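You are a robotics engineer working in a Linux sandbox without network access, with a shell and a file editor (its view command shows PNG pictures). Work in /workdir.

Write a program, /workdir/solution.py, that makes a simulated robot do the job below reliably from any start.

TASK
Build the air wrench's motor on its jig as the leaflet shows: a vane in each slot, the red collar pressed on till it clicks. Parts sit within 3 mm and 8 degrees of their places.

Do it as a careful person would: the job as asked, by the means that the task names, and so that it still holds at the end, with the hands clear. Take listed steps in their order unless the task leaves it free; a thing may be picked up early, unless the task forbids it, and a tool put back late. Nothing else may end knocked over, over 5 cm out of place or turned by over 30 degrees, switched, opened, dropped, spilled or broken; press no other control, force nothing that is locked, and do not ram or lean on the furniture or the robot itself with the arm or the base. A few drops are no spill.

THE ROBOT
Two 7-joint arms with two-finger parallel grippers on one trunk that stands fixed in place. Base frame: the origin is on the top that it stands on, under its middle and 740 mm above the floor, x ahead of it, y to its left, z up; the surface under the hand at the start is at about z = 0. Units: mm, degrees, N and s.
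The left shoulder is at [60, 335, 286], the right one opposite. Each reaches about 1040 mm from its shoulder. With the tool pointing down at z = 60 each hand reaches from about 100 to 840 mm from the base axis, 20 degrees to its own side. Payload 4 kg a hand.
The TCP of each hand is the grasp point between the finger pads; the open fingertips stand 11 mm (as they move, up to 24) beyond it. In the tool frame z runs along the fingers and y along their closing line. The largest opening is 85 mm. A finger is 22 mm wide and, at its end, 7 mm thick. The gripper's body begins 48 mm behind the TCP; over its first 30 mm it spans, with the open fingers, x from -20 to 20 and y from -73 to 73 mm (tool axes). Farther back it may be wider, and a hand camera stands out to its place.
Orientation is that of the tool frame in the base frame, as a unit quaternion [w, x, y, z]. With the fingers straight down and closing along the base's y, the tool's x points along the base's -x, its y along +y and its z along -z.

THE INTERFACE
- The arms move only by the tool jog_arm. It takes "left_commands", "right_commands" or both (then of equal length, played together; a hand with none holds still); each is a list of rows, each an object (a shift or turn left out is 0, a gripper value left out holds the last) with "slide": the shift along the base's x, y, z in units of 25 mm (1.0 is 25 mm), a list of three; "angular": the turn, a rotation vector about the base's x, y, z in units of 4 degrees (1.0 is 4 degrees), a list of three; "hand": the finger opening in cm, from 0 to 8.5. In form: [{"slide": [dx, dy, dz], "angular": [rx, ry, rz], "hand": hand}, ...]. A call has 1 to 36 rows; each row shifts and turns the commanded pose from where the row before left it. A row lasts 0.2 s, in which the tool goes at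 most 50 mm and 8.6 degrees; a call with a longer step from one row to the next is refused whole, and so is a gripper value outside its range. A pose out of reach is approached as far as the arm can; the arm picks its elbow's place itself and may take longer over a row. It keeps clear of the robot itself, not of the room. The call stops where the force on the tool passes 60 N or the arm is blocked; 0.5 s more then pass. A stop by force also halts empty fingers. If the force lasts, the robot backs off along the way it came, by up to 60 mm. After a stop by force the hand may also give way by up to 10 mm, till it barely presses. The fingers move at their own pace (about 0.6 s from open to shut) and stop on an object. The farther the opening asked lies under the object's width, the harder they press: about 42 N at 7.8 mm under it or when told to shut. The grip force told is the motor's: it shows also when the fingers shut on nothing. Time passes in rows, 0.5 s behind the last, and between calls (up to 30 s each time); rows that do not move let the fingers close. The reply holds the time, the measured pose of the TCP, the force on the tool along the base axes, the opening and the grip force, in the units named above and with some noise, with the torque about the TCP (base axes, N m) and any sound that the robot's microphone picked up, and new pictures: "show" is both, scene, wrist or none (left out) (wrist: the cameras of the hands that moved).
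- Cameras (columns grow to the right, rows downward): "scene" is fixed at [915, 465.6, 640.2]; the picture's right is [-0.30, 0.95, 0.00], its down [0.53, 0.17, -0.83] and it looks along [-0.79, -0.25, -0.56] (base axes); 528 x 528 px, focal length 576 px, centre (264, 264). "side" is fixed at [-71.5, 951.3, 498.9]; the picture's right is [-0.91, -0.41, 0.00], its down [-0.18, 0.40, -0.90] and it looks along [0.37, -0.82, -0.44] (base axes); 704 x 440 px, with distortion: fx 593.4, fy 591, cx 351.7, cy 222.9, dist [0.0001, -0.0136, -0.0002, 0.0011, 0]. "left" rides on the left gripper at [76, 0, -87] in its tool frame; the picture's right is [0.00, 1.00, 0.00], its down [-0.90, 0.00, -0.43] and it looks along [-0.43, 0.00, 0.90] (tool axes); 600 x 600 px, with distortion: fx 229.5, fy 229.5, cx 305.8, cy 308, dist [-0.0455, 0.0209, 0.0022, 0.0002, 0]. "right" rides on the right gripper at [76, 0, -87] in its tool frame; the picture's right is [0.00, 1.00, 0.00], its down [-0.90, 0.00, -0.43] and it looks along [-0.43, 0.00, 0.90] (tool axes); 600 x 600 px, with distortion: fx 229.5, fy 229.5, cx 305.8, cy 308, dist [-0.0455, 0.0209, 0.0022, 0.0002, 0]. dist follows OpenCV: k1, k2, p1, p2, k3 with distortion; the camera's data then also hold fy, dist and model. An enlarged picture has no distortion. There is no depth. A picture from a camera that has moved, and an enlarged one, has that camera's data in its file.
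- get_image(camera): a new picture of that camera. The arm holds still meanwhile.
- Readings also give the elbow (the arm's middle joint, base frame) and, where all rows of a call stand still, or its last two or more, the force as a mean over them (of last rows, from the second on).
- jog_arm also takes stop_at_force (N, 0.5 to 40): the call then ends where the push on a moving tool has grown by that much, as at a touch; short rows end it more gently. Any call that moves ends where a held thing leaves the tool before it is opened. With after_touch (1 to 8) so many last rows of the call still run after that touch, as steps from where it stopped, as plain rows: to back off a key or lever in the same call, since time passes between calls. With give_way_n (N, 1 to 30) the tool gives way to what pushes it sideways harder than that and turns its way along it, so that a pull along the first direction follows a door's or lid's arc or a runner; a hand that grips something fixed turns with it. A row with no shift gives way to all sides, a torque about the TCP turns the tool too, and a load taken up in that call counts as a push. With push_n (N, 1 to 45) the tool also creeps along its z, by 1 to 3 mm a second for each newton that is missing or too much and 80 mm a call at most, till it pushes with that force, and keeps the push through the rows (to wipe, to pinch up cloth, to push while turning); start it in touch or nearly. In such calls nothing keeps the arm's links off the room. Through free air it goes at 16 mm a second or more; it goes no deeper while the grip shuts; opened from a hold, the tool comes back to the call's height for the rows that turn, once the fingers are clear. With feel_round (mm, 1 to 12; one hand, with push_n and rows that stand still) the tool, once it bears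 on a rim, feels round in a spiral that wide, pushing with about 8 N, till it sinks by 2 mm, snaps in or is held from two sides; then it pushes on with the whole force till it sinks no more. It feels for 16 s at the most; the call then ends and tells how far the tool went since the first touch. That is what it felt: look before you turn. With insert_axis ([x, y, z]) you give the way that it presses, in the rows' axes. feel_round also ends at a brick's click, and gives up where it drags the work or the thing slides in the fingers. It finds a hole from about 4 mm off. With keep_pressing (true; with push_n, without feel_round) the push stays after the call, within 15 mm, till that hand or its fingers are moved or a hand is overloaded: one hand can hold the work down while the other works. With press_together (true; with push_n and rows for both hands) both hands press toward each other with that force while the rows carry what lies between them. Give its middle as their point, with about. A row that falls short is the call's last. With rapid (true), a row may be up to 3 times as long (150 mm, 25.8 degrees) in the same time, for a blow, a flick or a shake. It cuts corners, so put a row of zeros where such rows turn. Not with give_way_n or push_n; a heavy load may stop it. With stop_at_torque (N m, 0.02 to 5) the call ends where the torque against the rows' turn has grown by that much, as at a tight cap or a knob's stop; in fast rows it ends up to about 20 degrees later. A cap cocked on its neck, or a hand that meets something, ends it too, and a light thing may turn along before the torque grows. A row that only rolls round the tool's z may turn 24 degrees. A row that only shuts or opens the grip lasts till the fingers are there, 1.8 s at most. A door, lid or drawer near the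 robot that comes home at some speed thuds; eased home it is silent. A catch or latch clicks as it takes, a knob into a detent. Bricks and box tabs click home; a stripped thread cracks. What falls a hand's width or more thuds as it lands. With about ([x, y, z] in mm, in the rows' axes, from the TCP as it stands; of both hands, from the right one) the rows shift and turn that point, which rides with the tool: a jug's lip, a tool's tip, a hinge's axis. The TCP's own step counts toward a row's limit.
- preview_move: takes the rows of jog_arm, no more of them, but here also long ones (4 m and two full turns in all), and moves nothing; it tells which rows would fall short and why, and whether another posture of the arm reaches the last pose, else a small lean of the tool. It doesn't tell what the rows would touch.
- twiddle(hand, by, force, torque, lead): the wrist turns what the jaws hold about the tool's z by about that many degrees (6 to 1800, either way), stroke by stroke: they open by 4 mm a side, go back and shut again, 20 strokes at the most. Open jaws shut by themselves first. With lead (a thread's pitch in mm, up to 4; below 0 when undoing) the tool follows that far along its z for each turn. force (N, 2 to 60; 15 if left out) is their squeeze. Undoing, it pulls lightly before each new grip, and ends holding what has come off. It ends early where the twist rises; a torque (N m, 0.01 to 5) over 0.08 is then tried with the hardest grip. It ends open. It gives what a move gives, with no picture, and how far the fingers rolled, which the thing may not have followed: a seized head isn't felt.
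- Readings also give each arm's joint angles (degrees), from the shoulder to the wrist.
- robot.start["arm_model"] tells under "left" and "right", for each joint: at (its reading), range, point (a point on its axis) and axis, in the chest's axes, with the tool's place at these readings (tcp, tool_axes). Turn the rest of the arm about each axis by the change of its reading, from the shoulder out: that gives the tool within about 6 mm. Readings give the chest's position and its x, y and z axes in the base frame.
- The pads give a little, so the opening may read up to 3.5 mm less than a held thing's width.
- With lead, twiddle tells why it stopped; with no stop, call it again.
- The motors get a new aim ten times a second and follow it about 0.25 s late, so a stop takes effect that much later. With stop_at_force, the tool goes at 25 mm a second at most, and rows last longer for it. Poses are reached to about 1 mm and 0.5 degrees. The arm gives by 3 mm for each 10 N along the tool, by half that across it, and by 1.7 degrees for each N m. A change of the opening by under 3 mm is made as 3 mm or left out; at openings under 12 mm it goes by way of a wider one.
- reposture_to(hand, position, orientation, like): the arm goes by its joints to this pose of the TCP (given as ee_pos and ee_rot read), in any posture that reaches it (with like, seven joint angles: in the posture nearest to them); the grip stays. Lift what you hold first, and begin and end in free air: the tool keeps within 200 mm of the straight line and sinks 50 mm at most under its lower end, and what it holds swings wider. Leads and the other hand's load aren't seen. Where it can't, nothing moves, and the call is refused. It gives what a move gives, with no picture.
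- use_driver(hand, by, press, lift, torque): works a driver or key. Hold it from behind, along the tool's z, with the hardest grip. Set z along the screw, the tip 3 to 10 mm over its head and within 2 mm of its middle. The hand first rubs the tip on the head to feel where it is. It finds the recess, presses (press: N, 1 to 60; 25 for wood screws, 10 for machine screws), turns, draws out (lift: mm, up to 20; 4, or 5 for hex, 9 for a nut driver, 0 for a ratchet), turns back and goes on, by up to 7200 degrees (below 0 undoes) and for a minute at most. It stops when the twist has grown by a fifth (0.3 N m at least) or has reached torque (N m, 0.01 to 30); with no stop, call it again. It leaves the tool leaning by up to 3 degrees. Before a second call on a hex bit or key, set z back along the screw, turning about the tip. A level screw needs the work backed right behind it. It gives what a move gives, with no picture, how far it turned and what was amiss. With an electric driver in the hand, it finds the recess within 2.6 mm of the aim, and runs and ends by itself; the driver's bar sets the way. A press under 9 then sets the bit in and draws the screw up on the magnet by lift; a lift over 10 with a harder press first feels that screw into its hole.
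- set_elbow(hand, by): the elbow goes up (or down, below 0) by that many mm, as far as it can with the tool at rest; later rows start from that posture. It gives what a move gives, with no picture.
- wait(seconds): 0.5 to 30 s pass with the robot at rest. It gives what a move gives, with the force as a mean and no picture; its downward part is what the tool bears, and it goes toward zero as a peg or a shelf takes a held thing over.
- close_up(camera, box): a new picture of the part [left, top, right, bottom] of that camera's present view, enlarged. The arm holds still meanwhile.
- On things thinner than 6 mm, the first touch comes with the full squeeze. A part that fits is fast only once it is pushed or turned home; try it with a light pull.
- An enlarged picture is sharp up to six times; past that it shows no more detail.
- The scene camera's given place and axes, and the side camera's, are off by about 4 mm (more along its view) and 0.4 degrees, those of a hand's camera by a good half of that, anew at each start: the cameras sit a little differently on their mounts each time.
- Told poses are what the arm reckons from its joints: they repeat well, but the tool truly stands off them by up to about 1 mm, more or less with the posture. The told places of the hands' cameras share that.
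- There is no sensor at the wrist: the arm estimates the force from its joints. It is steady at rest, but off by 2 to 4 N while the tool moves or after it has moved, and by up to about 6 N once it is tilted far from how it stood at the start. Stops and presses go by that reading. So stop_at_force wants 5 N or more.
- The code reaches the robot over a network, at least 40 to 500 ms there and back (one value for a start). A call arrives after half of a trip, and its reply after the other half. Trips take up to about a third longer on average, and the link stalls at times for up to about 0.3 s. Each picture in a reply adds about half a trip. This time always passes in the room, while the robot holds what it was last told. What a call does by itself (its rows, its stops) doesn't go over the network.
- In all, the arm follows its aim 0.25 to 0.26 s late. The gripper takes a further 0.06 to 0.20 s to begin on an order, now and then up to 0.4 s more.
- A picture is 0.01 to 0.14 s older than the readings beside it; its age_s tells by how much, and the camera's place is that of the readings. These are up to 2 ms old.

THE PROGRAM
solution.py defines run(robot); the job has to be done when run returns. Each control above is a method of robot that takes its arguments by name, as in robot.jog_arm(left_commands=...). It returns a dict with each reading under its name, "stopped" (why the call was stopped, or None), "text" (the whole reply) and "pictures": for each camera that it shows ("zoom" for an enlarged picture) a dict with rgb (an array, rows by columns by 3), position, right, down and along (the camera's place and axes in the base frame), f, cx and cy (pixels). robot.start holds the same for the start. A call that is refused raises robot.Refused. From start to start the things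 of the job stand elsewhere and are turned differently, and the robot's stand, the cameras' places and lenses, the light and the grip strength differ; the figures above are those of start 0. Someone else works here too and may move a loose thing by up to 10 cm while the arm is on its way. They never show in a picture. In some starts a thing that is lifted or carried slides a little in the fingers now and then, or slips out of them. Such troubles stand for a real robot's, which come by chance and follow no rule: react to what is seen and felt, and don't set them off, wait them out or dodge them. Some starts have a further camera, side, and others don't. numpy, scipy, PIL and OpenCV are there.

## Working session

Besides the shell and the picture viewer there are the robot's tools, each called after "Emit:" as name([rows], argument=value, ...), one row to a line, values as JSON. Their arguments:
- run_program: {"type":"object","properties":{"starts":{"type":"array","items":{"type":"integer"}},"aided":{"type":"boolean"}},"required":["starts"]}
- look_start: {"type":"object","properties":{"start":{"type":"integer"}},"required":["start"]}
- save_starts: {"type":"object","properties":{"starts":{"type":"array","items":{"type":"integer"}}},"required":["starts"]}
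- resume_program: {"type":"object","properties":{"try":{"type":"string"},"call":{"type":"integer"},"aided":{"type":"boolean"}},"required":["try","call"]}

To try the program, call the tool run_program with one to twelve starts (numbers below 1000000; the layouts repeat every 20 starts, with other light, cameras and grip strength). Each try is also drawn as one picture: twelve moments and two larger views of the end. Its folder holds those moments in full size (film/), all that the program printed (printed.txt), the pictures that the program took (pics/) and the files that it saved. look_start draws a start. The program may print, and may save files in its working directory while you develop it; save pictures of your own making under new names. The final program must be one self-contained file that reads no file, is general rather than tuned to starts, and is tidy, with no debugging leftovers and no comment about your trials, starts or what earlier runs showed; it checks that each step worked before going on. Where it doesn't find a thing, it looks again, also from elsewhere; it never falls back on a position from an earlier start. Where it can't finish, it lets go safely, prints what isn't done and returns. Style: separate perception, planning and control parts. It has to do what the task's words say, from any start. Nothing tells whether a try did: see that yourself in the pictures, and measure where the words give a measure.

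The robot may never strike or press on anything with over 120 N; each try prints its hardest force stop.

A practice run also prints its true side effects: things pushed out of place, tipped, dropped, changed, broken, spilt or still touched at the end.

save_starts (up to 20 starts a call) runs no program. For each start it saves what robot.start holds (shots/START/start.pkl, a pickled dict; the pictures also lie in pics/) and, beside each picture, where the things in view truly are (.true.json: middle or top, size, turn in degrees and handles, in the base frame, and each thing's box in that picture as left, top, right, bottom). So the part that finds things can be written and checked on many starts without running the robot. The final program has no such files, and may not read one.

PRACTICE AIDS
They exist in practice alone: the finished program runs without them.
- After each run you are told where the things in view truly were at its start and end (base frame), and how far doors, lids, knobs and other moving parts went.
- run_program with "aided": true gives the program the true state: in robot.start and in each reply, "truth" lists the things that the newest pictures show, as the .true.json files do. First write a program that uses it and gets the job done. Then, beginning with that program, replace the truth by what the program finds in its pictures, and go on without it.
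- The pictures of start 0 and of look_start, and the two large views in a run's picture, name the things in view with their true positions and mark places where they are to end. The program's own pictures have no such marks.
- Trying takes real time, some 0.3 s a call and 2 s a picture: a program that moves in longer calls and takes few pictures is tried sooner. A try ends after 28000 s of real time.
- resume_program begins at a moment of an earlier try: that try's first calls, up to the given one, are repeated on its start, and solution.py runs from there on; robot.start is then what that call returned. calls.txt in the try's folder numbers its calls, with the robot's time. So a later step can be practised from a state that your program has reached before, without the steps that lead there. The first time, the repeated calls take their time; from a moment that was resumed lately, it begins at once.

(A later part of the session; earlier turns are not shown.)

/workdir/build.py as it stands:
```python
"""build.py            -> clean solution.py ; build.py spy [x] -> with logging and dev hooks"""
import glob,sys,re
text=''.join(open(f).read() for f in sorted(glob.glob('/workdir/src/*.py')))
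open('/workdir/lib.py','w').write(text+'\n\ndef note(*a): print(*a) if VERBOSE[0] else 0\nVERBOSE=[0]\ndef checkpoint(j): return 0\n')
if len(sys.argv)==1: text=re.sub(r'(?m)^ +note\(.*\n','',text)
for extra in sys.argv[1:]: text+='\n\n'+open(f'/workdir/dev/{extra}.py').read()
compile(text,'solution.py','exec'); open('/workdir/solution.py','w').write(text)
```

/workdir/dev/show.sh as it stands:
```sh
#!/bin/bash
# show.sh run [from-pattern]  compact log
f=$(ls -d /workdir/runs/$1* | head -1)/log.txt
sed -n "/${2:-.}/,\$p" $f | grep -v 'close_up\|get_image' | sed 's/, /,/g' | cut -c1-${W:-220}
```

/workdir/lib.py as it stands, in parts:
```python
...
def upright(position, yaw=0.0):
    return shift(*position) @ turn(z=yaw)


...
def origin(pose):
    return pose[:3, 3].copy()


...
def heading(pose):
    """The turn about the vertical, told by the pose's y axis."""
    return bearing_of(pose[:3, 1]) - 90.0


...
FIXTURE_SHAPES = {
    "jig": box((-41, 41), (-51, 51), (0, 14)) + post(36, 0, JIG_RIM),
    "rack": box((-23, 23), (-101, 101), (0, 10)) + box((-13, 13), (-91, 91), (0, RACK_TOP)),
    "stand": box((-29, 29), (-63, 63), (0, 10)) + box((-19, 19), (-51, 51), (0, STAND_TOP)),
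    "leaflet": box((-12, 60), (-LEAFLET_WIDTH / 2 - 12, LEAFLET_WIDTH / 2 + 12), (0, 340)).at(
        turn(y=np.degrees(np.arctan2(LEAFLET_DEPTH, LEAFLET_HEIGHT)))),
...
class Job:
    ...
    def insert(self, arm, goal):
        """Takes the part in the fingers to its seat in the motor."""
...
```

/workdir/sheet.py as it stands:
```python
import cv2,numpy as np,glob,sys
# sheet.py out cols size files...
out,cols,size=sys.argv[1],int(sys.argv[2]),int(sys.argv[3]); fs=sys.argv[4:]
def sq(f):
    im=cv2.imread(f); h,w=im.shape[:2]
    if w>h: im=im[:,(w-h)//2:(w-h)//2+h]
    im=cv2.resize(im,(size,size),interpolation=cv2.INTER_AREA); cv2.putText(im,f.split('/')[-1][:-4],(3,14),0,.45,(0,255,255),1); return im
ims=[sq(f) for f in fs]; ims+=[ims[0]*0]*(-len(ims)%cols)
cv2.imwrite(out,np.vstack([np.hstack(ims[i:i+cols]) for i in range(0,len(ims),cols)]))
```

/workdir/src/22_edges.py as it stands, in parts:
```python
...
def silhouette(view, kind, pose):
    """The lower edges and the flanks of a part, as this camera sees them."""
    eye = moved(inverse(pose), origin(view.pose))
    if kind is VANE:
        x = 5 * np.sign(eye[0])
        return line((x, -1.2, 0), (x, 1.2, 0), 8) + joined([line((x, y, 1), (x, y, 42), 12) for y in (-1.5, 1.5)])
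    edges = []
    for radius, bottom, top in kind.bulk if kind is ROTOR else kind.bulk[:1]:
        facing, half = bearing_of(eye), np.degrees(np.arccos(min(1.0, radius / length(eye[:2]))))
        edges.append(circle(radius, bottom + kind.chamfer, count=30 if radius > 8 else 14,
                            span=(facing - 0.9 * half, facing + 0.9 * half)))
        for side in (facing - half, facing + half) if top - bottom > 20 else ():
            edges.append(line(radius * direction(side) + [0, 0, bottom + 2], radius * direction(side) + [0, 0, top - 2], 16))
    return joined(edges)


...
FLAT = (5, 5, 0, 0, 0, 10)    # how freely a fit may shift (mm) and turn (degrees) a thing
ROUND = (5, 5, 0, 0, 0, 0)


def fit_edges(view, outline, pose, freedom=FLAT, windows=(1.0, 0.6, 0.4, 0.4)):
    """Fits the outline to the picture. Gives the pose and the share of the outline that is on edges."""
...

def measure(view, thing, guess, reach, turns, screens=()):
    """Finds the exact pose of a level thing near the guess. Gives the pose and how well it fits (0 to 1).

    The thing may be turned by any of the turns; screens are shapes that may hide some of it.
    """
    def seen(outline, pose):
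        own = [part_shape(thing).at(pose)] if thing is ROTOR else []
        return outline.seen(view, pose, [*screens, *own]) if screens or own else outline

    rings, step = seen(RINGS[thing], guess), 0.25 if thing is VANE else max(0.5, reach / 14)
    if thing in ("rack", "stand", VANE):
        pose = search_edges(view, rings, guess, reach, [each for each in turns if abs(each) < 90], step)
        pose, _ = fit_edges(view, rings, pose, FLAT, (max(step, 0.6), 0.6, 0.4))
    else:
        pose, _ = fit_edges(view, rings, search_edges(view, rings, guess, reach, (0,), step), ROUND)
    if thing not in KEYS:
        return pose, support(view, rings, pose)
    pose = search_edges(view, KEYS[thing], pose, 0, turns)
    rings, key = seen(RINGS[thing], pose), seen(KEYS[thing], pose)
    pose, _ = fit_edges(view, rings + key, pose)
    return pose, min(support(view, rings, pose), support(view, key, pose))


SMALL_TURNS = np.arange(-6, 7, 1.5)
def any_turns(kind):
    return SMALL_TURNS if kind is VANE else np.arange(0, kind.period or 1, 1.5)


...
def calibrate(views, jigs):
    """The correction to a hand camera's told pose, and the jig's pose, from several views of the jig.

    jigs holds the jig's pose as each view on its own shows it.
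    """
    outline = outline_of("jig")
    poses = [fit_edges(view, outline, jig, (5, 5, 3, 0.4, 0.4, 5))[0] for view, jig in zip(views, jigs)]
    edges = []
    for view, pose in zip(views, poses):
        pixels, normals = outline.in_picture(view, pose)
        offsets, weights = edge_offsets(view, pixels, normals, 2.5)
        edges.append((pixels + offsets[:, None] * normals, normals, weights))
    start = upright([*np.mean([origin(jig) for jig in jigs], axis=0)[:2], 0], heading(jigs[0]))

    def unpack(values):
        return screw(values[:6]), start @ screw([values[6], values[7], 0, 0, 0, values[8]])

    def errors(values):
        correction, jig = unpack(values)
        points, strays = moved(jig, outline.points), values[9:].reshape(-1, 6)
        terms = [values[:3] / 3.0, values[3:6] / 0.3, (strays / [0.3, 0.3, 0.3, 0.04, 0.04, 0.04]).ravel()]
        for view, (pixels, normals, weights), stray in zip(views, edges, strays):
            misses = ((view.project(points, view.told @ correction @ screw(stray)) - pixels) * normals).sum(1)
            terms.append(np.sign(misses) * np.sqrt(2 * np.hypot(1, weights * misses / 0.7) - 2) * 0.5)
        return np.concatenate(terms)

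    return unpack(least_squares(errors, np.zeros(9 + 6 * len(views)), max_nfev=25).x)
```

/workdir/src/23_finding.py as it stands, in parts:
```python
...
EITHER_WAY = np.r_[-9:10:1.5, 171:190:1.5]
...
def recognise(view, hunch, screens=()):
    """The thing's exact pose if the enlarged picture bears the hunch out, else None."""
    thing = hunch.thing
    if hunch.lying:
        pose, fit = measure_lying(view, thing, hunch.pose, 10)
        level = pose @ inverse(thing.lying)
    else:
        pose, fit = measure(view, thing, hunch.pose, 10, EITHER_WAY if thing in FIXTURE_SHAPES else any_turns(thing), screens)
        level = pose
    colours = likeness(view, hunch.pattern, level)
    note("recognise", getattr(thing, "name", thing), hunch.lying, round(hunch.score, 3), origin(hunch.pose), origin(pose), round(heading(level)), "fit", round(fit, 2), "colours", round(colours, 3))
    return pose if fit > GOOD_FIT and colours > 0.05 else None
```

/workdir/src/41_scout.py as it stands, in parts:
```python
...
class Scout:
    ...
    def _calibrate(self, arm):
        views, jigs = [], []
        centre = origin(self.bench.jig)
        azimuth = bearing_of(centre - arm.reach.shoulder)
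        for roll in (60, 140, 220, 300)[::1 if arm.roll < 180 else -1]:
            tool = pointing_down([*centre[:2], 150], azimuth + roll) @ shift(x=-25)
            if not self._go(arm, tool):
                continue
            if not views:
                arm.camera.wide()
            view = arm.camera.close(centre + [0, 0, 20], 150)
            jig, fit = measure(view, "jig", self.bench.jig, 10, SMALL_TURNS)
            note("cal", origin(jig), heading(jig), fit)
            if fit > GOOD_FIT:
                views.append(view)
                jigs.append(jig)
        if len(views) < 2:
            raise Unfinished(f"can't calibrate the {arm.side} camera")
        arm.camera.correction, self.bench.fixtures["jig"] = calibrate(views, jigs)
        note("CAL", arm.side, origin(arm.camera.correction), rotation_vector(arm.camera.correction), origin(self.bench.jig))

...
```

View /workdir/v/a.png

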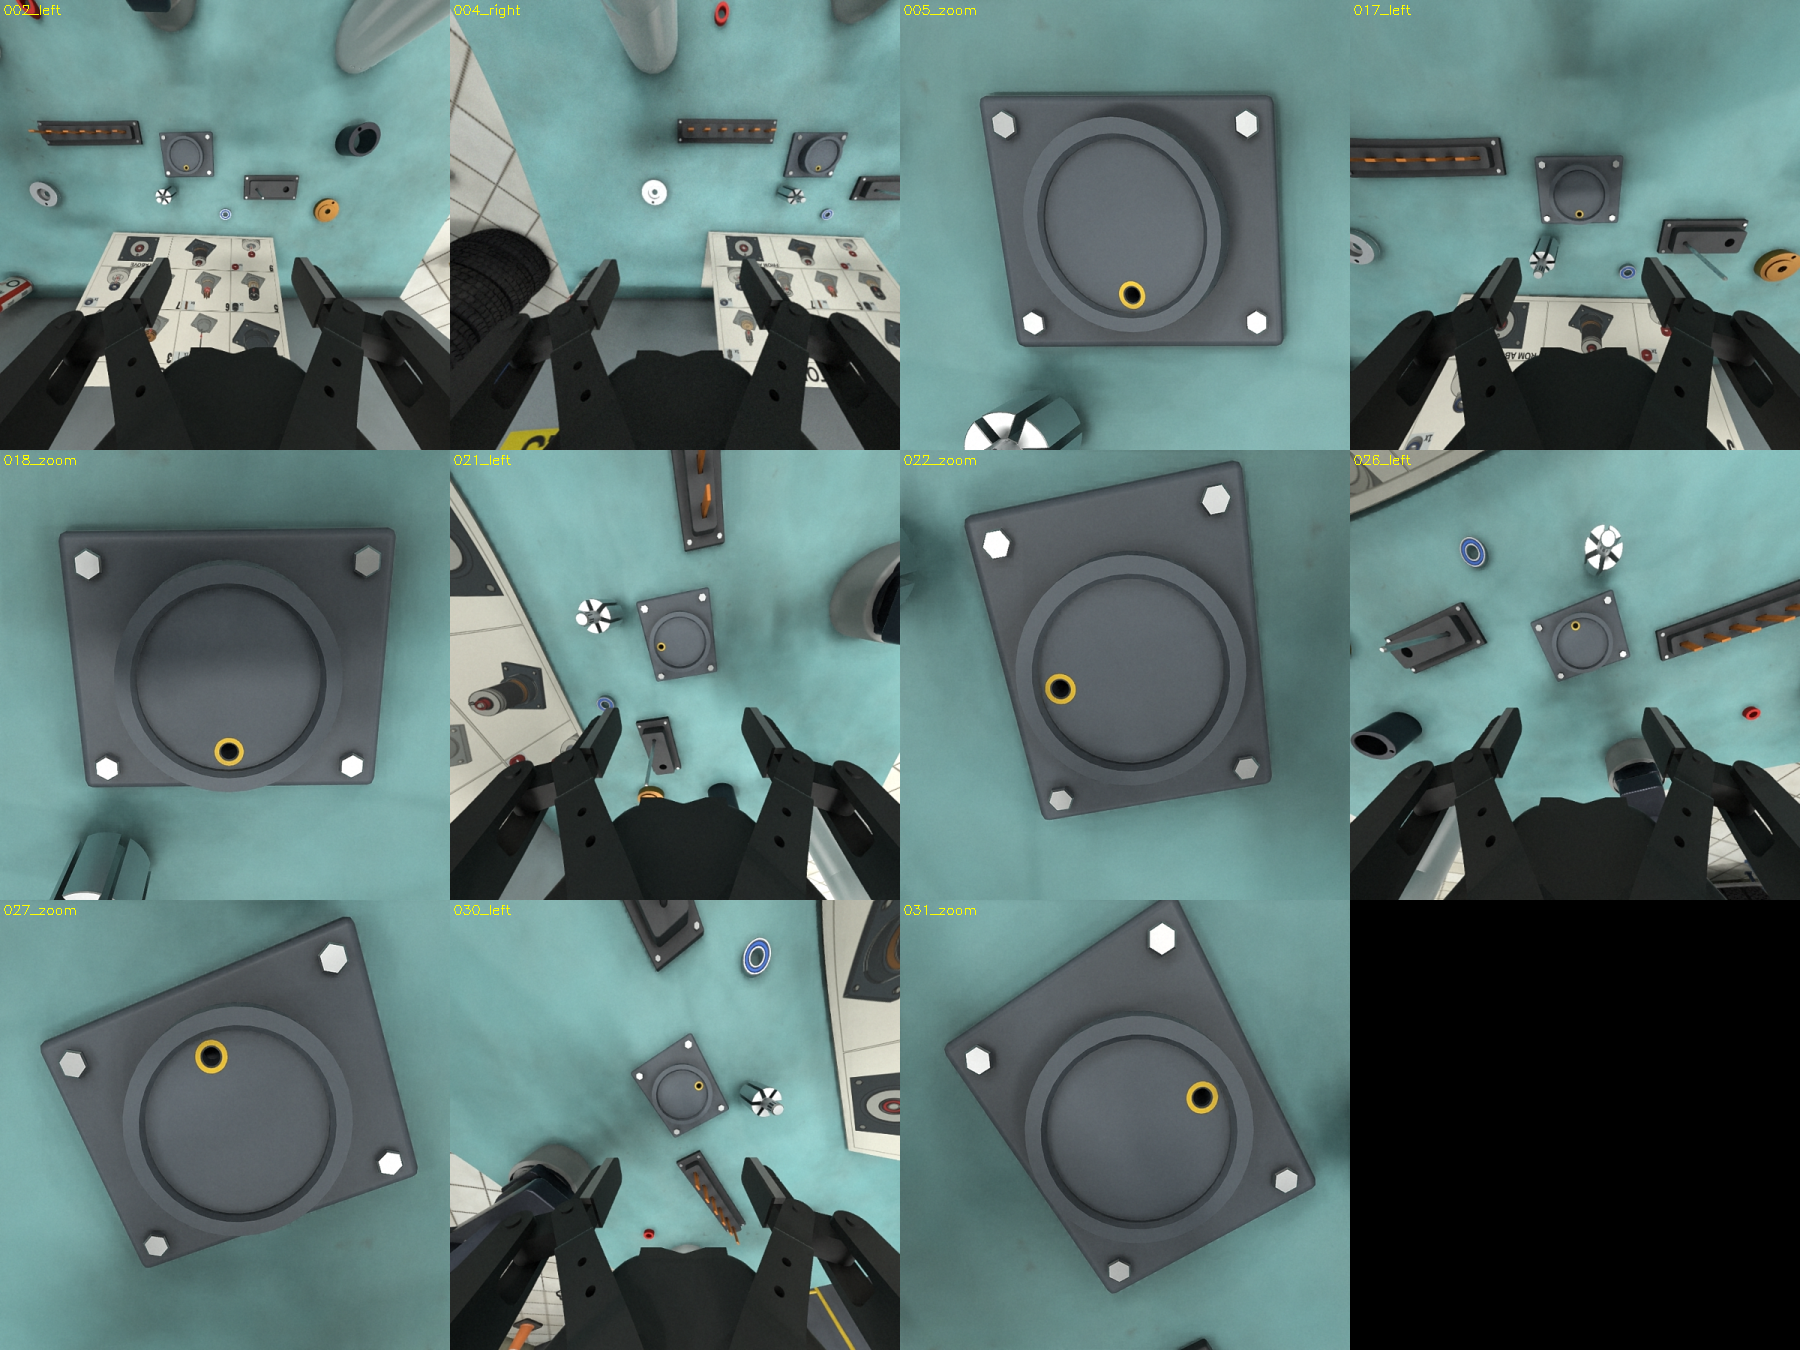

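```bash
cd /workdir && cat > dev/ed.py <<'EOF'
def sub(f,a,b,n=1):
    f='/workdir/'+f; s=open(f).read(); assert a in s,(f,a); open(f,'w').write(s.replace(a,b,n))
def between(f,start,end,new):
    f='/workdir/'+f; s=open(f).read(); a=s.index(start); b=s.index(end,a) if end else len(s); open(f,'w').write(s[:a]+new+s[b:])
EOF
python3 - <<'EOF'
import sys; sys.path.insert(0,'/workdir/dev')
from ed import *
sub('src/22_edges.py','''ROUND = (5, 5, 0, 0, 0, 0)
''','''ROUND = (5, 5, 0, 0, 0, 0)
LOOSE = (5, 5, 3, 0.4, 0.4, 5)    # for a camera that isn't calibrated yet
''')
sub('src/22_edges.py','def measure(view, thing, guess, reach, turns, screens=()):','def measure(view, thing, guess, reach, turns, screens=(), freedom=FLAT):')
sub('src/22_edges.py','''    pose, _ = fit_edges(view, rings + key, pose)
''','''    pose, _ = fit_edges(view, rings + key, pose, freedom, (1.5, 1.0, 0.6, 0.4, 0.4) if freedom is LOOSE else (1.0, 0.6, 0.4, 0.4))
''')
sub('src/22_edges.py','''    poses = [fit_edges(view, outline, jig, (5, 5, 3, 0.4, 0.4, 5))[0] for view, jig in zip(views, jigs)]
    edges = []
    for view, pose in zip(views, poses):
''','''    edges = []
    for view, pose in zip(views, jigs):
''')
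sub('src/41_scout.py','''measure(view, "jig", self.bench.jig, 10, SMALL_TURNS)''','''measure(view, "jig", self.bench.jig, 10, SMALL_TURNS, freedom=LOOSE)''')
sub('src/23_finding.py','''        pose, fit = measure(view, thing, hunch.pose, 10, EITHER_WAY if thing in FIXTURE_SHAPES else any_turns(thing), screens)
        level = pose
''','''        turns = EITHER_WAY if thing in FIXTURE_SHAPES else any_turns(thing)
        pose, fit = measure(view, thing, hunch.pose, 10, turns, screens, LOOSE if thing == "jig" else FLAT)
        level = pose = upright([*origin(pose)[:2], 0], heading(pose))
''')
EOF
python3 build.py spy
```

```text
(no output)
```

Emit:
run_program(starts=[3], aided=true)

```text
start 3: the program ran to its end; ended at 431 s after 276 calls; force stops 0; side effects: none; picture: runs/018_start3/film.png
truly, at the start (base frame, mm): long dowel middle [315.0, 160.0, 54.0], turned -90.0 degrees; bronze end plate middle [369.0, 336.0, 8.0], turned 65.0 degrees; slotted rotor middle [323.0, -38.0, 40.0], turned 93.0 degrees; motor cylinder middle [216.0, 354.0, 24.0], turned 130.0 degrees; fibre vane middle [200.0, -110.0, 30.0], turned -90.0 degrees; fibre vane middle [200.0, -140.0, 30.0], turned -90.0 degrees; fibre vane middle [200.0, -170.0, 30.0], turned -90.0 degrees; fibre vane middle [200.0, -200.0, 30.0], turned -90.0 degrees; fibre vane middle [200.0, -230.0, 30.0], turned -90.0 degrees; alloy end plate middle [325.0, -339.0, 6.0], turned -102.0 degrees; rotor bearing middle [379.0, 89.0, 4.0], turned -138.0 degrees; snap collar middle [34.0, -212.0, 5.0], turned -56.0 degrees; leaflet middle [533.0, -1.0, 133.0], turned -92.0 degrees; tool oil tin middle [607.0, -550.0, 55.0], turned -76.0 degrees
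truly, at the end (base frame, mm): long dowel middle [308.0, 1.0, 22.0], turned -103.0 degrees; bronze end plate middle [165.0, 171.0, 8.0], turned -90.0 degrees; slotted rotor middle [323.0, -38.0, 40.0], turned 93.0 degrees; motor cylinder middle [216.0, 354.0, 24.0], turned 130.0 degrees; fibre vane middle [200.0, -110.0, 30.0], turned -90.0 degrees; fibre vane middle [200.0, -140.0, 30.0], turned -90.0 degrees; fibre vane middle [200.0, -170.0, 30.0], turned -90.0 degrees; alloy end plate middle [325.0, -339.0, 6.0], turned -102.0 degrees; rotor bearing middle [379.0, 89.0, 4.0], turned -138.0 degrees; snap collar middle [34.0, -212.0, 5.0], turned -56.0 degrees
bronze end plate: it didn't go in
bronze end plate: it didn't go in
bronze end plate: it didn't go in
bronze end plate: it didn't go in
bronze end plate: it didn't go in
bronze end plate: it didn't go in
Stopped: the bronze end plate won't go in.
Not built in: bronze end plate, rotor, cylinder, vane, vane, vane, vane, vane, vane, alloy end plate, bearing, collar.
```

```bash
cd /workdir && W=230 dev/show.sh 018 | head -150
```

```text
  #1 t1.8 l n5   [310.2,102.4,319.5] F [-2.0,0.8,0.0] w 85.2 q [15,6,-30,99,3,76,134]  
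  #3 t3.6 r n5   [310.2,-281.5,319.6] F [1.8,-0.8,0.7] w 85.2 q [-70,31,-116,109,28,85,128]  
recognise jig False 0.76 [244.   10.2   0. ] [244.23  12.78   0.  ] 0 fit 1.0 colours 0.85
leaflet 0.79 [532.68   6.3    0.  ] -1.74
  #7 t6.7 r n5   [389.4,-264.6,290.1] F [2.8,-1.8,1.1] w 85.2 q [-50,24,-84,102,25,76,107]  
  #8 t8.3 set_elbow 28.18 [389.2,-264.4,290.3] q [-42,14,-65,103,13,72,121] 
  #9 t11.9 reposture_to  [388.6,-264.9,290.0] q [7,6,-4,104,0,71,135] 
  #11 t17.0 r n18   [150.9,-681.4,219.9] F [2.5,-2.0,-1.4] w 85.2 q [-40,15,44,110,-12,59,95]  
  #13 t19.1 l n6   [268.6,12.4,150.2] F [-1.0,1.2,-0.2] w 85.2 q [34,25,-31,111,17,48,107]  
cal [243.57  12.21   3.07] 0.24 0.96
  #17 t22.5 l n11   [249.1,37.1,149.8] F [-0.4,-1.3,0.4] w 85.2 q [48,19,-11,118,5,44,38]  
cal [242.85   9.24   3.01] 0.24 0.99
  #20 t25.8 l n11   [221.4,21.7,150.1] F [0.4,-0.2,-1.1] w 85.2 q [67,18,6,118,-2,44,-39]  
cal [245.72   7.94   3.21] 0.27 0.95
  #23 t29.0 l n11   [232.0,-9.1,149.9] F [-0.9,-1.2,-0.4] w 85.2 q [82,22,26,113,-13,47,-109]  
cal [247.43  10.55   3.06] 0.24 0.99
CAL left [-1.44  0.72  3.57] [ 0.18 -0.11 -0.04] [245.04  10.25   0.  ]
  #26 t34.0 l n19   [245.2,150.2,290.9] F [-1.6,-1.4,-1.7] w 85.2 q [59,-6,13,115,2,70,44]  
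hunches [('stand',0.84,315.0,198.0),('bronz',0.84,365.0,334.0),('beari',0.75,379.0,90.0),('rotor',0.7,323.0,-36.0),('cylin_',0.58,309.0,214.0),('cylin_',0.52,311.0,162.0),('cylin',0.41,215.0,348.0),('rotor_',0.39,313.0,150.0),('ro
recognise stand False 0.84 [315.06 197.89   0.  ] [314.8  196.53   0.  ] 0 fit 0.65 colours 0.93
recognise bronze end plate False 0.84 [365.06 333.89   0.  ] [367.76 336.92   0.  ] -205 fit 0.76 colours 0.91
recognise bearing False 0.75 [379.06  89.89   0.  ] [378.86  90.6    0.  ] 0 fit 0.89 colours 1.0
recognise rotor False 0.7 [323.06 -36.11   0.  ] [323.33 -36.75   0.  ] 33 fit 0.92 colours 0.6
recognise cylinder False 0.41 [215.06 347.89   0.  ] [215.1  353.85   0.  ] -139 fit 0.54 colours 0.55
recognise alloy end plate False 0.07 [331.06 -42.11   0.  ] [334.79 -41.37   0.  ] -129 fit 0.23 colours 0.05
  #35 t42.4 l n23   [244.2,309.6,290.7] F [0.7,-0.4,-0.4] w 85.2 q [23,-17,12,123,4,74,-103]  
hunches [('rack',0.02,288.0,345.0)]
  #38 t47.2 l n15   [155.2,682.2,220.5] F [0.0,-1.3,0.3] w 85.2 q [-31,19,57,110,-18,61,-60]  
  #40 t53.4 r n27   [270.0,11.2,149.5] F [0.7,-0.7,0.2] w 85.2 q [46,25,-17,108,10,48,114]  
cal [244.5   10.04   5.  ] 0.1 0.93
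  #44 t56.9 r n11   [250.2,-14.6,149.4] F [0.4,-1.4,-0.2] w 85.2 q [60,20,3,115,-2,45,44]  
cal [243.99  10.59   5.05] 0.05 0.9
  #47 t60.1 r n11   [222.6,0.7,149.5] F [1.7,-1.3,0.9] w 85.2 q [80,21,22,115,-11,46,-31]  
cal [244.27  11.32   5.21] 0.14 0.99
  #50 t64.1 r n11   [231.6,31.2,149.1] F [2.1,-0.5,-1.5] w 85.2 q [94,27,42,110,-23,51,-100]  
cal [244.63  10.65   5.31] 0.13 0.98
CAL right [ 0.21 -1.77  4.74] [0.1  0.06 0.03] [244.44  10.58   0.  ]
  #53 t69.0 r n19   [244.2,-129.4,290.0] F [1.8,-0.9,-1.0] w 85.2 q [73,-4,24,114,2,70,41]  
hunches [('colla',0.71,36.0,-210.0),('rack',0.65,200.0,-184.0),('alloy',0.27,324.0,-332.0),('rack',0.18,200.0,-124.0),('alloy',0.07,346.0,-38.0)]
recognise collar False 0.71 [  35.9  -210.42    0.  ] [  33.78 -211.93    0.  ] 0 fit 0.82 colours 0.95
recognise rack False 0.65 [ 199.9  -184.42    0.  ] [ 198.94 -185.      0.  ] 0 fit 0.64 colours 0.88
recognise alloy end plate False 0.27 [ 323.9  -332.42    0.  ] [ 324.49 -337.07    0.  ] -12 fit 0.54 colours 0.66
== dowel 0.0 @57 cpu 5 []
plan right 0.0 lean 0 goal [267.44  10.62  14.  ]
  #59 t75.4 r n16  1.9 [314.2,161.2,137.8] F [2.2,-2.2,0.8] w 19.2 q [85,47,43,78,-32,68,-69]  
  #60 t76.8 set_elbow 21.91 [314.4,161.3,138.0] q [79,44,30,78,-22,64,-76] 
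confirm [314.51 160.48   8.  ] -269.72 was [314.97 161.53   8.  ] -269.72 fit 1.0 colours 1.0
  #62 t78.5 r n4   [314.3,160.8,130.2] F [0.3,-1.7,-1.5] w 19.2 q [79,44,30,79,-22,63,-76]  
  #63 t80.9 r n9 {'stop_at_force': 7.0}  [313.9,160.5,104.2] F [0.8,-2.6,-0.8] w 19.2 q [78,46,29,81,-23,60,-75]  
  #64 t82.1 r n1  0.0 [314.3,160.5,104.1] F [1.5,-0.1,-0.2] w 4.8 q [78,46,28,81,-23,59,-74]  
  #65 t83.5 r n4   [313.7,160.6,124.2] F [1.6,-0.9,0.2] w 4.8 q [78,44,29,80,-22,62,-75]  
  #67 t86.3 r n9   [232.7,30.7,223.5] F [1.2,-1.1,-0.3] w 4.8 q [90,19,34,103,-12,62,-82]  
  #68 t87.5 r n3   [232.7,30.6,138.8] F [1.5,-2.4,2.0] w 4.8 q [86,26,30,111,-18,47,-77]  
hold [-0.3   0.39 96.74] moved [-0.54  0.39  0.64] [-0.43  1.61  0.  ] fit 0.78 at [232.11  30.65  42.06] 1.52
mark jig [-0.22 -0.14  0.  ] 0.02 fit 1.0
  #71 t90.0 r n6   [269.8,8.9,138.1] F [1.4,-2.9,0.5] w 4.8 q [78,26,29,111,-19,47,-69]  
  #72 t91.4 r n4   [269.4,8.5,128.6] F [0.6,-1.7,0.0] w 4.8 q [77,27,28,112,-20,46,-67]  
  #73 t93.3 r n6 {'stop_at_force': 7.0}  [269.8,8.7,122.7] F [1.6,-1.7,-0.2] w 4.8 q [77,27,28,112,-21,45,-67]  
hold [ 0.23  0.23 96.63] moved [ 0.53 -0.16 -0.11] [ 0.36 12.85  0.  ] fit 0.59 at [267.67  10.58  26.11] 12.69
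  #75 t96.6 r n19 {'stop_at_force': 14}  [281.8,3.0,119.4] F [-1.1,-1.8,1.4] w 4.8 q [65,29,23,111,-28,49,-55] stopped in row 12 (right hand): TOUCH 
lowered [267.66  10.65  24.12] [267.22  10.49  14.  ]
  #76 t98.1 r n1  1.4 [281.8,3.3,119.3] F [2.2,0.3,1.0] w 14.0 q [66,29,23,111,-27,48,-56]  
  #77 t99.8 r n5   [281.7,3.2,154.1] F [3.3,-0.3,1.3] w 14.0 q [67,25,25,108,-24,54,-59]  
  #79 t101.1 r n3  0.0 [261.3,14.9,153.4] F [2.1,-0.1,-1.2] w 0.0 q [78,24,24,110,-13,49,-62]  
  #80 t101.9 r n1   [261.0,14.0,144.6] F [1.0,-2.6,-0.4] w 0.0 q [77,25,24,110,-13,47,-61]  
  #81 t103.2 r n3   [261.5,15.2,144.3] F [1.7,-1.7,0.5] w 0.0 q [77,25,24,110,-14,47,-61]  
  #82 t104.8 r n5   [261.2,14.4,144.0] F [0.1,-0.6,0.1] w 0.0 q [77,25,24,110,-14,47,-61]  
  #83 t108.4 r n15 {'stop_at_force': 7.0}  [261.1,14.5,127.6] F [2.1,-2.6,0.3] w 0.0 q [76,27,23,111,-14,45,-60]  
touch -2.84
  #84 t109.6 r n3   [260.9,14.3,124.9] F [1.1,-1.4,-0.2] w 0.0 q [76,27,23,112,-15,45,-60]  
  #85 t110.7 r n2   [261.0,14.3,129.1] F [-1.5,-3.4,-0.6] w 0.0 q [76,26,23,111,-14,45,-60]  
pressed -5.54 False
  #86 t112.1 r n4   [260.8,14.3,153.2] F [3.2,-1.7,-1.1] w 0.0 q [77,24,24,109,-13,49,-62]  
seat [1.46 1.47 6.35] [-0.17  0.11 -0.  ] fit 0.48
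== bronze end plate 0.0 @87 cpu 7 [('long dow',275.0,7.0,70.0,-87.0,10)]
plan left 6.9 lean 0 goal [244.44  10.58  30.  ]
  #89 t119.8 r n28   [149.2,-681.9,219.8] F [0.3,-0.4,0.6] w 0.0 q [-24,23,71,110,-25,64,-45]  
  #90 t121.4 set_elbow 23.08 [149.7,-681.6,219.8] q [-36,17,50,110,-15,60,-57] 
  #92 t127.5 l n23  7.2 [371.9,335.0,140.2] F [-1.6,-0.9,-0.3] w 72.4 q [1,15,2,125,0,40,26]  
  #93 t128.7 l n3   [371.1,334.8,45.4] F [-1.1,-0.6,1.6] w 72.4 q [0,30,2,131,-1,19,27]  
confirm [369.21 336.67   0.  ] -205.45 was [367.76 336.92   0.  ] -204.58 fit 0.94 colours 1.0
  #95 t130.5 l n4   [373.1,334.6,38.0] F [-0.3,-1.2,0.3] w 72.4 q [-1,31,1,131,-2,18,28]  
  #96 t132.3 l n6 {'stop_at_force': 7.0}  [373.0,334.8,25.4] F [-1.6,0.4,-1.0] w 72.4 q [-1,33,0,131,-2,16,28]  
  #97 t134.0 l n1  0.0 [373.2,334.8,25.4] F [-1.6,0.5,-1.7] w 58.0 q [-1,33,0,131,-1,16,28]  
  #98 t135.4 l n4   [372.8,335.0,46.3] F [-0.6,-1.6,-1.9] w 58.0 q [-1,30,0,131,-1,20,28]  
  #100 t141.2 l n25   [303.3,10.4,154.1] F [-0.6,-0.9,-2.2] w 58.0 q [24,29,-40,107,23,52,105]  
  #101 t142.1 l n1   [302.0,10.8,141.1] F [-0.5,0.1,-1.9] w 58.0 q [25,30,-39,109,24,50,104]  
hold [-3.69  0.24 26.04] moved [0.68 0.24 0.64] [ 0.11  0.43 -0.3 ] fit 0.97 at [305.63  10.94 115.05] 0.65
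mark jig [ 0.6  -0.36  0.  ] 0.12 fit 0.99
mark dowel [-4.14 -6.13  0.  ] 0.0 fit 0.59
  #105 t145.0 l n7   [236.5,4.3,141.4] F [-0.4,-2.2,-3.1] w 58.0 q [33,27,-39,114,23,47,95]  
  #106 t146.4 l n4   [236.8,4.6,134.7] F [-1.4,-1.7,-2.1] w 58.0 q [34,27,-38,114,24,46,95]  
  #107 t148.0 l n5   [236.1,3.0,135.3] F [-0.8,-0.6,-4.2] w 58.0 q [34,27,-38,114,24,46,95]  
  #108 t149.7 l n5   [236.9,4.7,134.9] F [-1.5,-1.7,-2.5] w 58.0 q [33,27,-38,114,24,46,95]  
  #109 t151.5 l n6 {'stop_at_force': 7.0}  [237.0,4.3,128.6] F [-2.8,-0.3,-3.2] w 58.0 q [34,28,-38,115,24,45,94]  
hold [-3.76  0.29 26.03] moved [-0.07  0.05 -0.02] [ 0.06 -0.15 -0.18] fit 0.98 at [240.86   4.64 102.59] 0.08
  #111 t159.7 l n36 {'stop_at_force': 7.0}  [237.3,7.2,75.8] F [-6.5,-1.7,-0.1] w 58.0 q [38,34,-33,119,31,36,89]  
  #112 t161.3 l n11 {'stop_at_force': 7.0}  [236.1,7.7,70.7] F [-0.1,-0.3,-2.5] w 58.0 q [38,34,-32,119,31,35,88] stopped in row 5 (left hand): TOUCH 
  #113 t163.0 l n13 {'stop_at_force': 7.0}  [235.9,7.5,67.9] F [-2.8,-0.8,-1.1] w 58.0 q [38,35,-32,119,32,35,88] stopped in row 5 (left hand): TOUCH 
hold [-4.04  0.15 26.2 ] moved [-0.28 -0.14  0.17] [ 0.05 -1.26  0.04] fit 0.99 at [239.84   7.67  41.69] 0.76
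  #115 t164.8 l n4   [236.4,7.8,70.5] F [-4.2,-0.1,-1.8] w 58.0 q [37,35,-33,118,31,36,90]  
  #116 t167.3 l n9   [238.1,7.9,148.4] F [-0.3,-2.4,-3.0] w 58.0 q [30,26,-41,113,22,49,97]  
SETBACK it didn't go in
  #117 t168.5 l n3   [238.0,8.0,148.7] F [-0.4,-2.3,-2.8] w 58.0 q [30,26,-41,113,22,49,97]  
== bronze end plate 0.0 @117 cpu 9 [('long dow',276.0,9.0,70.0,-87.0,11),('bronze e',241.0,8.0,131.0,-90.0,1)]
  #119 t170.0 l n4   [304.1,10.1,154.9] F [-0.1,0.5,-3.8] w 58.0 q [24,30,-40,106,23,53,106]  
  #120 t170.9 l n1   [303.8,10.3,141.7] F [0.3,-1.0,-1.8] w 58.0 q [24,31,-40,107,24,51,104]  
hold [-3.74 -0.04 26.35] moved [ 0.3  -0.19  0.15] [ 0.03  0.6  -0.34] fit 0.95 at [307.17  10.39 115.3 ] 0.44
mark jig [ 0.58 -0.38  0.  ] 0.1 fit 0.96
mark dowel [-2.89 -4.9   0.  ] 0.0 fit 0.57
  #124 t173.8 l n7   [238.7,5.2,141.4] F [-1.0,0.3,-3.7] w 58.0 q [31,27,-40,114,24,48,95]  
  #125 t175.2 l n4   [238.6,5.4,134.7] F [-2.4,-0.2,-3.0] w 58.0 q [32,28,-40,114,24,47,95]  
  #126 t176.9 l n5   [238.4,5.5,135.1] F [-2.1,-1.4,-3.4] w 58.0 q [32,28,-40,114,24,47,95]  
  #127 t178.7 l n6 {'stop_at_force': 7.0}  [238.0,5.5,128.0] F [-2.6,-1.5,-2.5] w 58.0 q [32,29,-39,115,25,46,94]  
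hold [-4.06  0.26 26.14] moved [-0.32  0.31 -0.21] [-0.03 -0.26  0.23] fit 0.99 at [241.96   5.9  101.85] 0.42
  #129 t186.5 l n36 {'stop_at_force': 7.0}  [238.5,8.1,81.2] F [-6.3,-2.8,-2.7] w 58.0 q [35,34,-35,118,31,38,90] stopped in row 34 (left hand): TOUCH 
  #130 t189.7 l n19 {'stop_at_force': 7.0}  [237.6,8.6,66.1] F [-2.0,0.1,-1.2] w 58.0 q [36,36,-34,119,32,35,89] stopped in row 13 (left hand): TOUCH 
hold [-7.    0.09 25.33] moved [-2.94 -0.18 -0.81] [ -0.75 -23.59  -0.16] fit 1.0 at [244.14   8.67  40.65] 23.2
  #132 t193.2 l n12   [245.1,8.4,70.0] F [-8.3,1.1,-0.5] w 58.0 q [16,51,-48,104,18,53,112]  
  #133 t194.0 l n1   [245.8,8.4,69.4] F [-12.4,-2.0,0.1] w 58.0 q [16,51,-48,104,18,53,112]  
  #134 t196.6 l n9   [252.3,9.0,148.1] F [-1.3,-1.0,-2.9] w 58.0 q [12,43,-53,100,14,64,113]  
  #135 t197.6 l n2   [246.3,8.7,147.4] F [-1.6,-0.6,-2.9] w 58.0 q [13,43,-53,101,13,64,112]  
SETBACK it didn't go in
  #136 t198.8 l n3   [246.6,8.7,147.6] F [-1.6,-0.8,-2.9] w 58.0 q [13,43,-53,101,13,64,112]  
== bronze end plate 0.0 @136 cpu 10 [('long dow',279.0,9.0,71.0,-88.0,14),('bronze e',242.0,8.0,130.0,-90.0,16)]
hold [-8.06  0.06 23.65] moved [-1.06 -0.03 -1.67] [  0.13 -14.91   0.06] fit 0.96 at [244.24   8.55 122.72] 14.9
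  #139 t201.8 l n8   [172.6,170.6,151.9] F [-1.0,-0.7,-0.3] w 58.0 q [-13,42,-59,122,8,64,128]  
  #140 t204.0 set_elbow 54.45 [172.7,170.1,151.5] q [-2,33,-40,122,-4,63,144] 
  #141 t205.3 l n3   [172.5,170.5,47.7] F [-2.1,0.6,-0.2] w 58.0 q [4,48,-33,125,4,45,142]  
hold [-8.    0.36 23.78] moved [0.07 0.3  0.13] [0.12 1.12 0.19] fit 0.98 at [163.75 170.71  24.18] 1.04
  #143 t207.2 l n4   [173.4,169.4,40.9] F [-1.8,1.1,-0.6] w 58.0 q [4,49,-32,126,5,44,142]  
  #144 t208.9 l n5   [172.3,170.0,41.5] F [0.9,1.3,-1.3] w 58.0 q [5,49,-31,126,4,44,143]  
  #145 t211.9 l n12 {'stop_at_force': 7.0}  [172.6,170.4,23.9] F [-0.1,-1.3,3.2] w 58.0 q [6,51,-30,126,5,41,142]  
  #146 t213.4 l n1  6.7 [172.6,170.4,24.0] F [-0.1,-0.1,0.7] w 67.6 q [6,51,-30,126,5,41,142]  
  #147 t216.6 l n13   [172.6,170.2,147.3] F [-1.0,-0.7,0.6] w 67.6 q [-1,33,-40,123,-3,62,143]  
== bronze end plate 0.0 @147 cpu 11 [('long dow',279.0,9.0,71.0,-88.0,14)]
plan right 6.1 lean 0 goal [244.44  10.58  30.  ]
  #149 t225.3 l n36   [289.9,609.8,205.5] F [-1.0,-0.8,-0.6] w 67.6 q [-52,14,6,111,-10,56,101]  
  #150 t227.6 l n8   [154.1,683.1,218.2] F [-2.4,-0.6,-1.9] w 67.6 q [-60,14,19,109,-5,58,86]  
  #152 t235.6 r n36  7.2 [267.4,81.3,158.3] F [1.2,-1.8,0.3] w 72.4 q [57,30,-9,96,6,54,-83]  
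  #153 t237.0 r n4  7.2 [160.2,171.0,151.9] F [1.5,-1.7,-0.8] w 72.4 q [71,37,-12,86,9,59,-86]  
  #154 t238.4 r n4   [159.9,170.5,43.4] F [1.3,-1.1,1.5] w 72.4 q [72,46,-10,92,10,44,-87]  
confirm [163.43 170.52   0.  ] 0.04 was [164.13 170.42   0.  ] 0.11 fit 0.96 colours 1.0
  #156 t240.1 r n4   [160.0,170.6,35.6] F [2.9,-1.8,1.4] w 72.4 q [72,46,-10,92,11,43,-87]  
  #157 t242.0 r n6 {'stop_at_force': 7.0}  [159.6,170.3,24.3] F [1.5,-1.7,-0.4] w 72.4 q [73,47,-9,93,11,40,-88]  
  #158 t243.7 r n1  0.0 [159.8,170.6,24.2] F [-1.0,-2.2,0.0] w 58.0 q [73,48,-10,93,11,41,-87]  
  #159 t245.1 r n4   [160.2,170.4,43.9] F [0.8,-0.2,-2.4] w 58.0 q [72,45,-10,92,10,43,-87]  
  #161 t247.9 r n10   [179.3,10.8,152.0] F [-1.7,-1.0,-1.2] w 58.0 q [61,20,-12,116,6,45,-76]  
  #162 t248.7 r n1   [178.9,10.2,138.4] F [1.0,-0.8,-4.4] w 58.0 q [61,21,-12,117,6,42,-77]  
hold [ 4.07 -0.12 24.39] moved [ 0.44 -0.12  0.19] [-0.08 -0.09  1.04] fit 0.88 at [182.97  10.43 114.01] 0.17
```

```bash
cd /workdir && grep -n "close_up" runs/018_start3/log.txt | sed -n 18,30p; python3 sheet.py v/a.png 4 450 $(ls runs/018_start3/pics/*zoom.png | sed -n 19,26p)
```

```text
66:  #57 close_up ['pics/068_zoom.png']
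72:  #61 close_up ['pics/073_zoom.png']
80:  #69 close_up ['pics/083_zoom.png']
82:  #70 close_up ['pics/084_zoom.png']
87:  #74 close_up ['pics/089_zoom.png']
103:  #87 close_up ['pics/105_zoom.png']
111:  #94 close_up ['pics/114_zoom.png']
119:  #102 close_up ['pics/123_zoom.png']
121:  #103 close_up ['pics/124_zoom.png']
123:  #104 close_up ['pics/126_zoom.png']
130:  #110 close_up ['pics/133_zoom.png']
135:  #114 close_up ['pics/138_zoom.png']
144:  #121 close_up ['pics/146_zoom.png']
```

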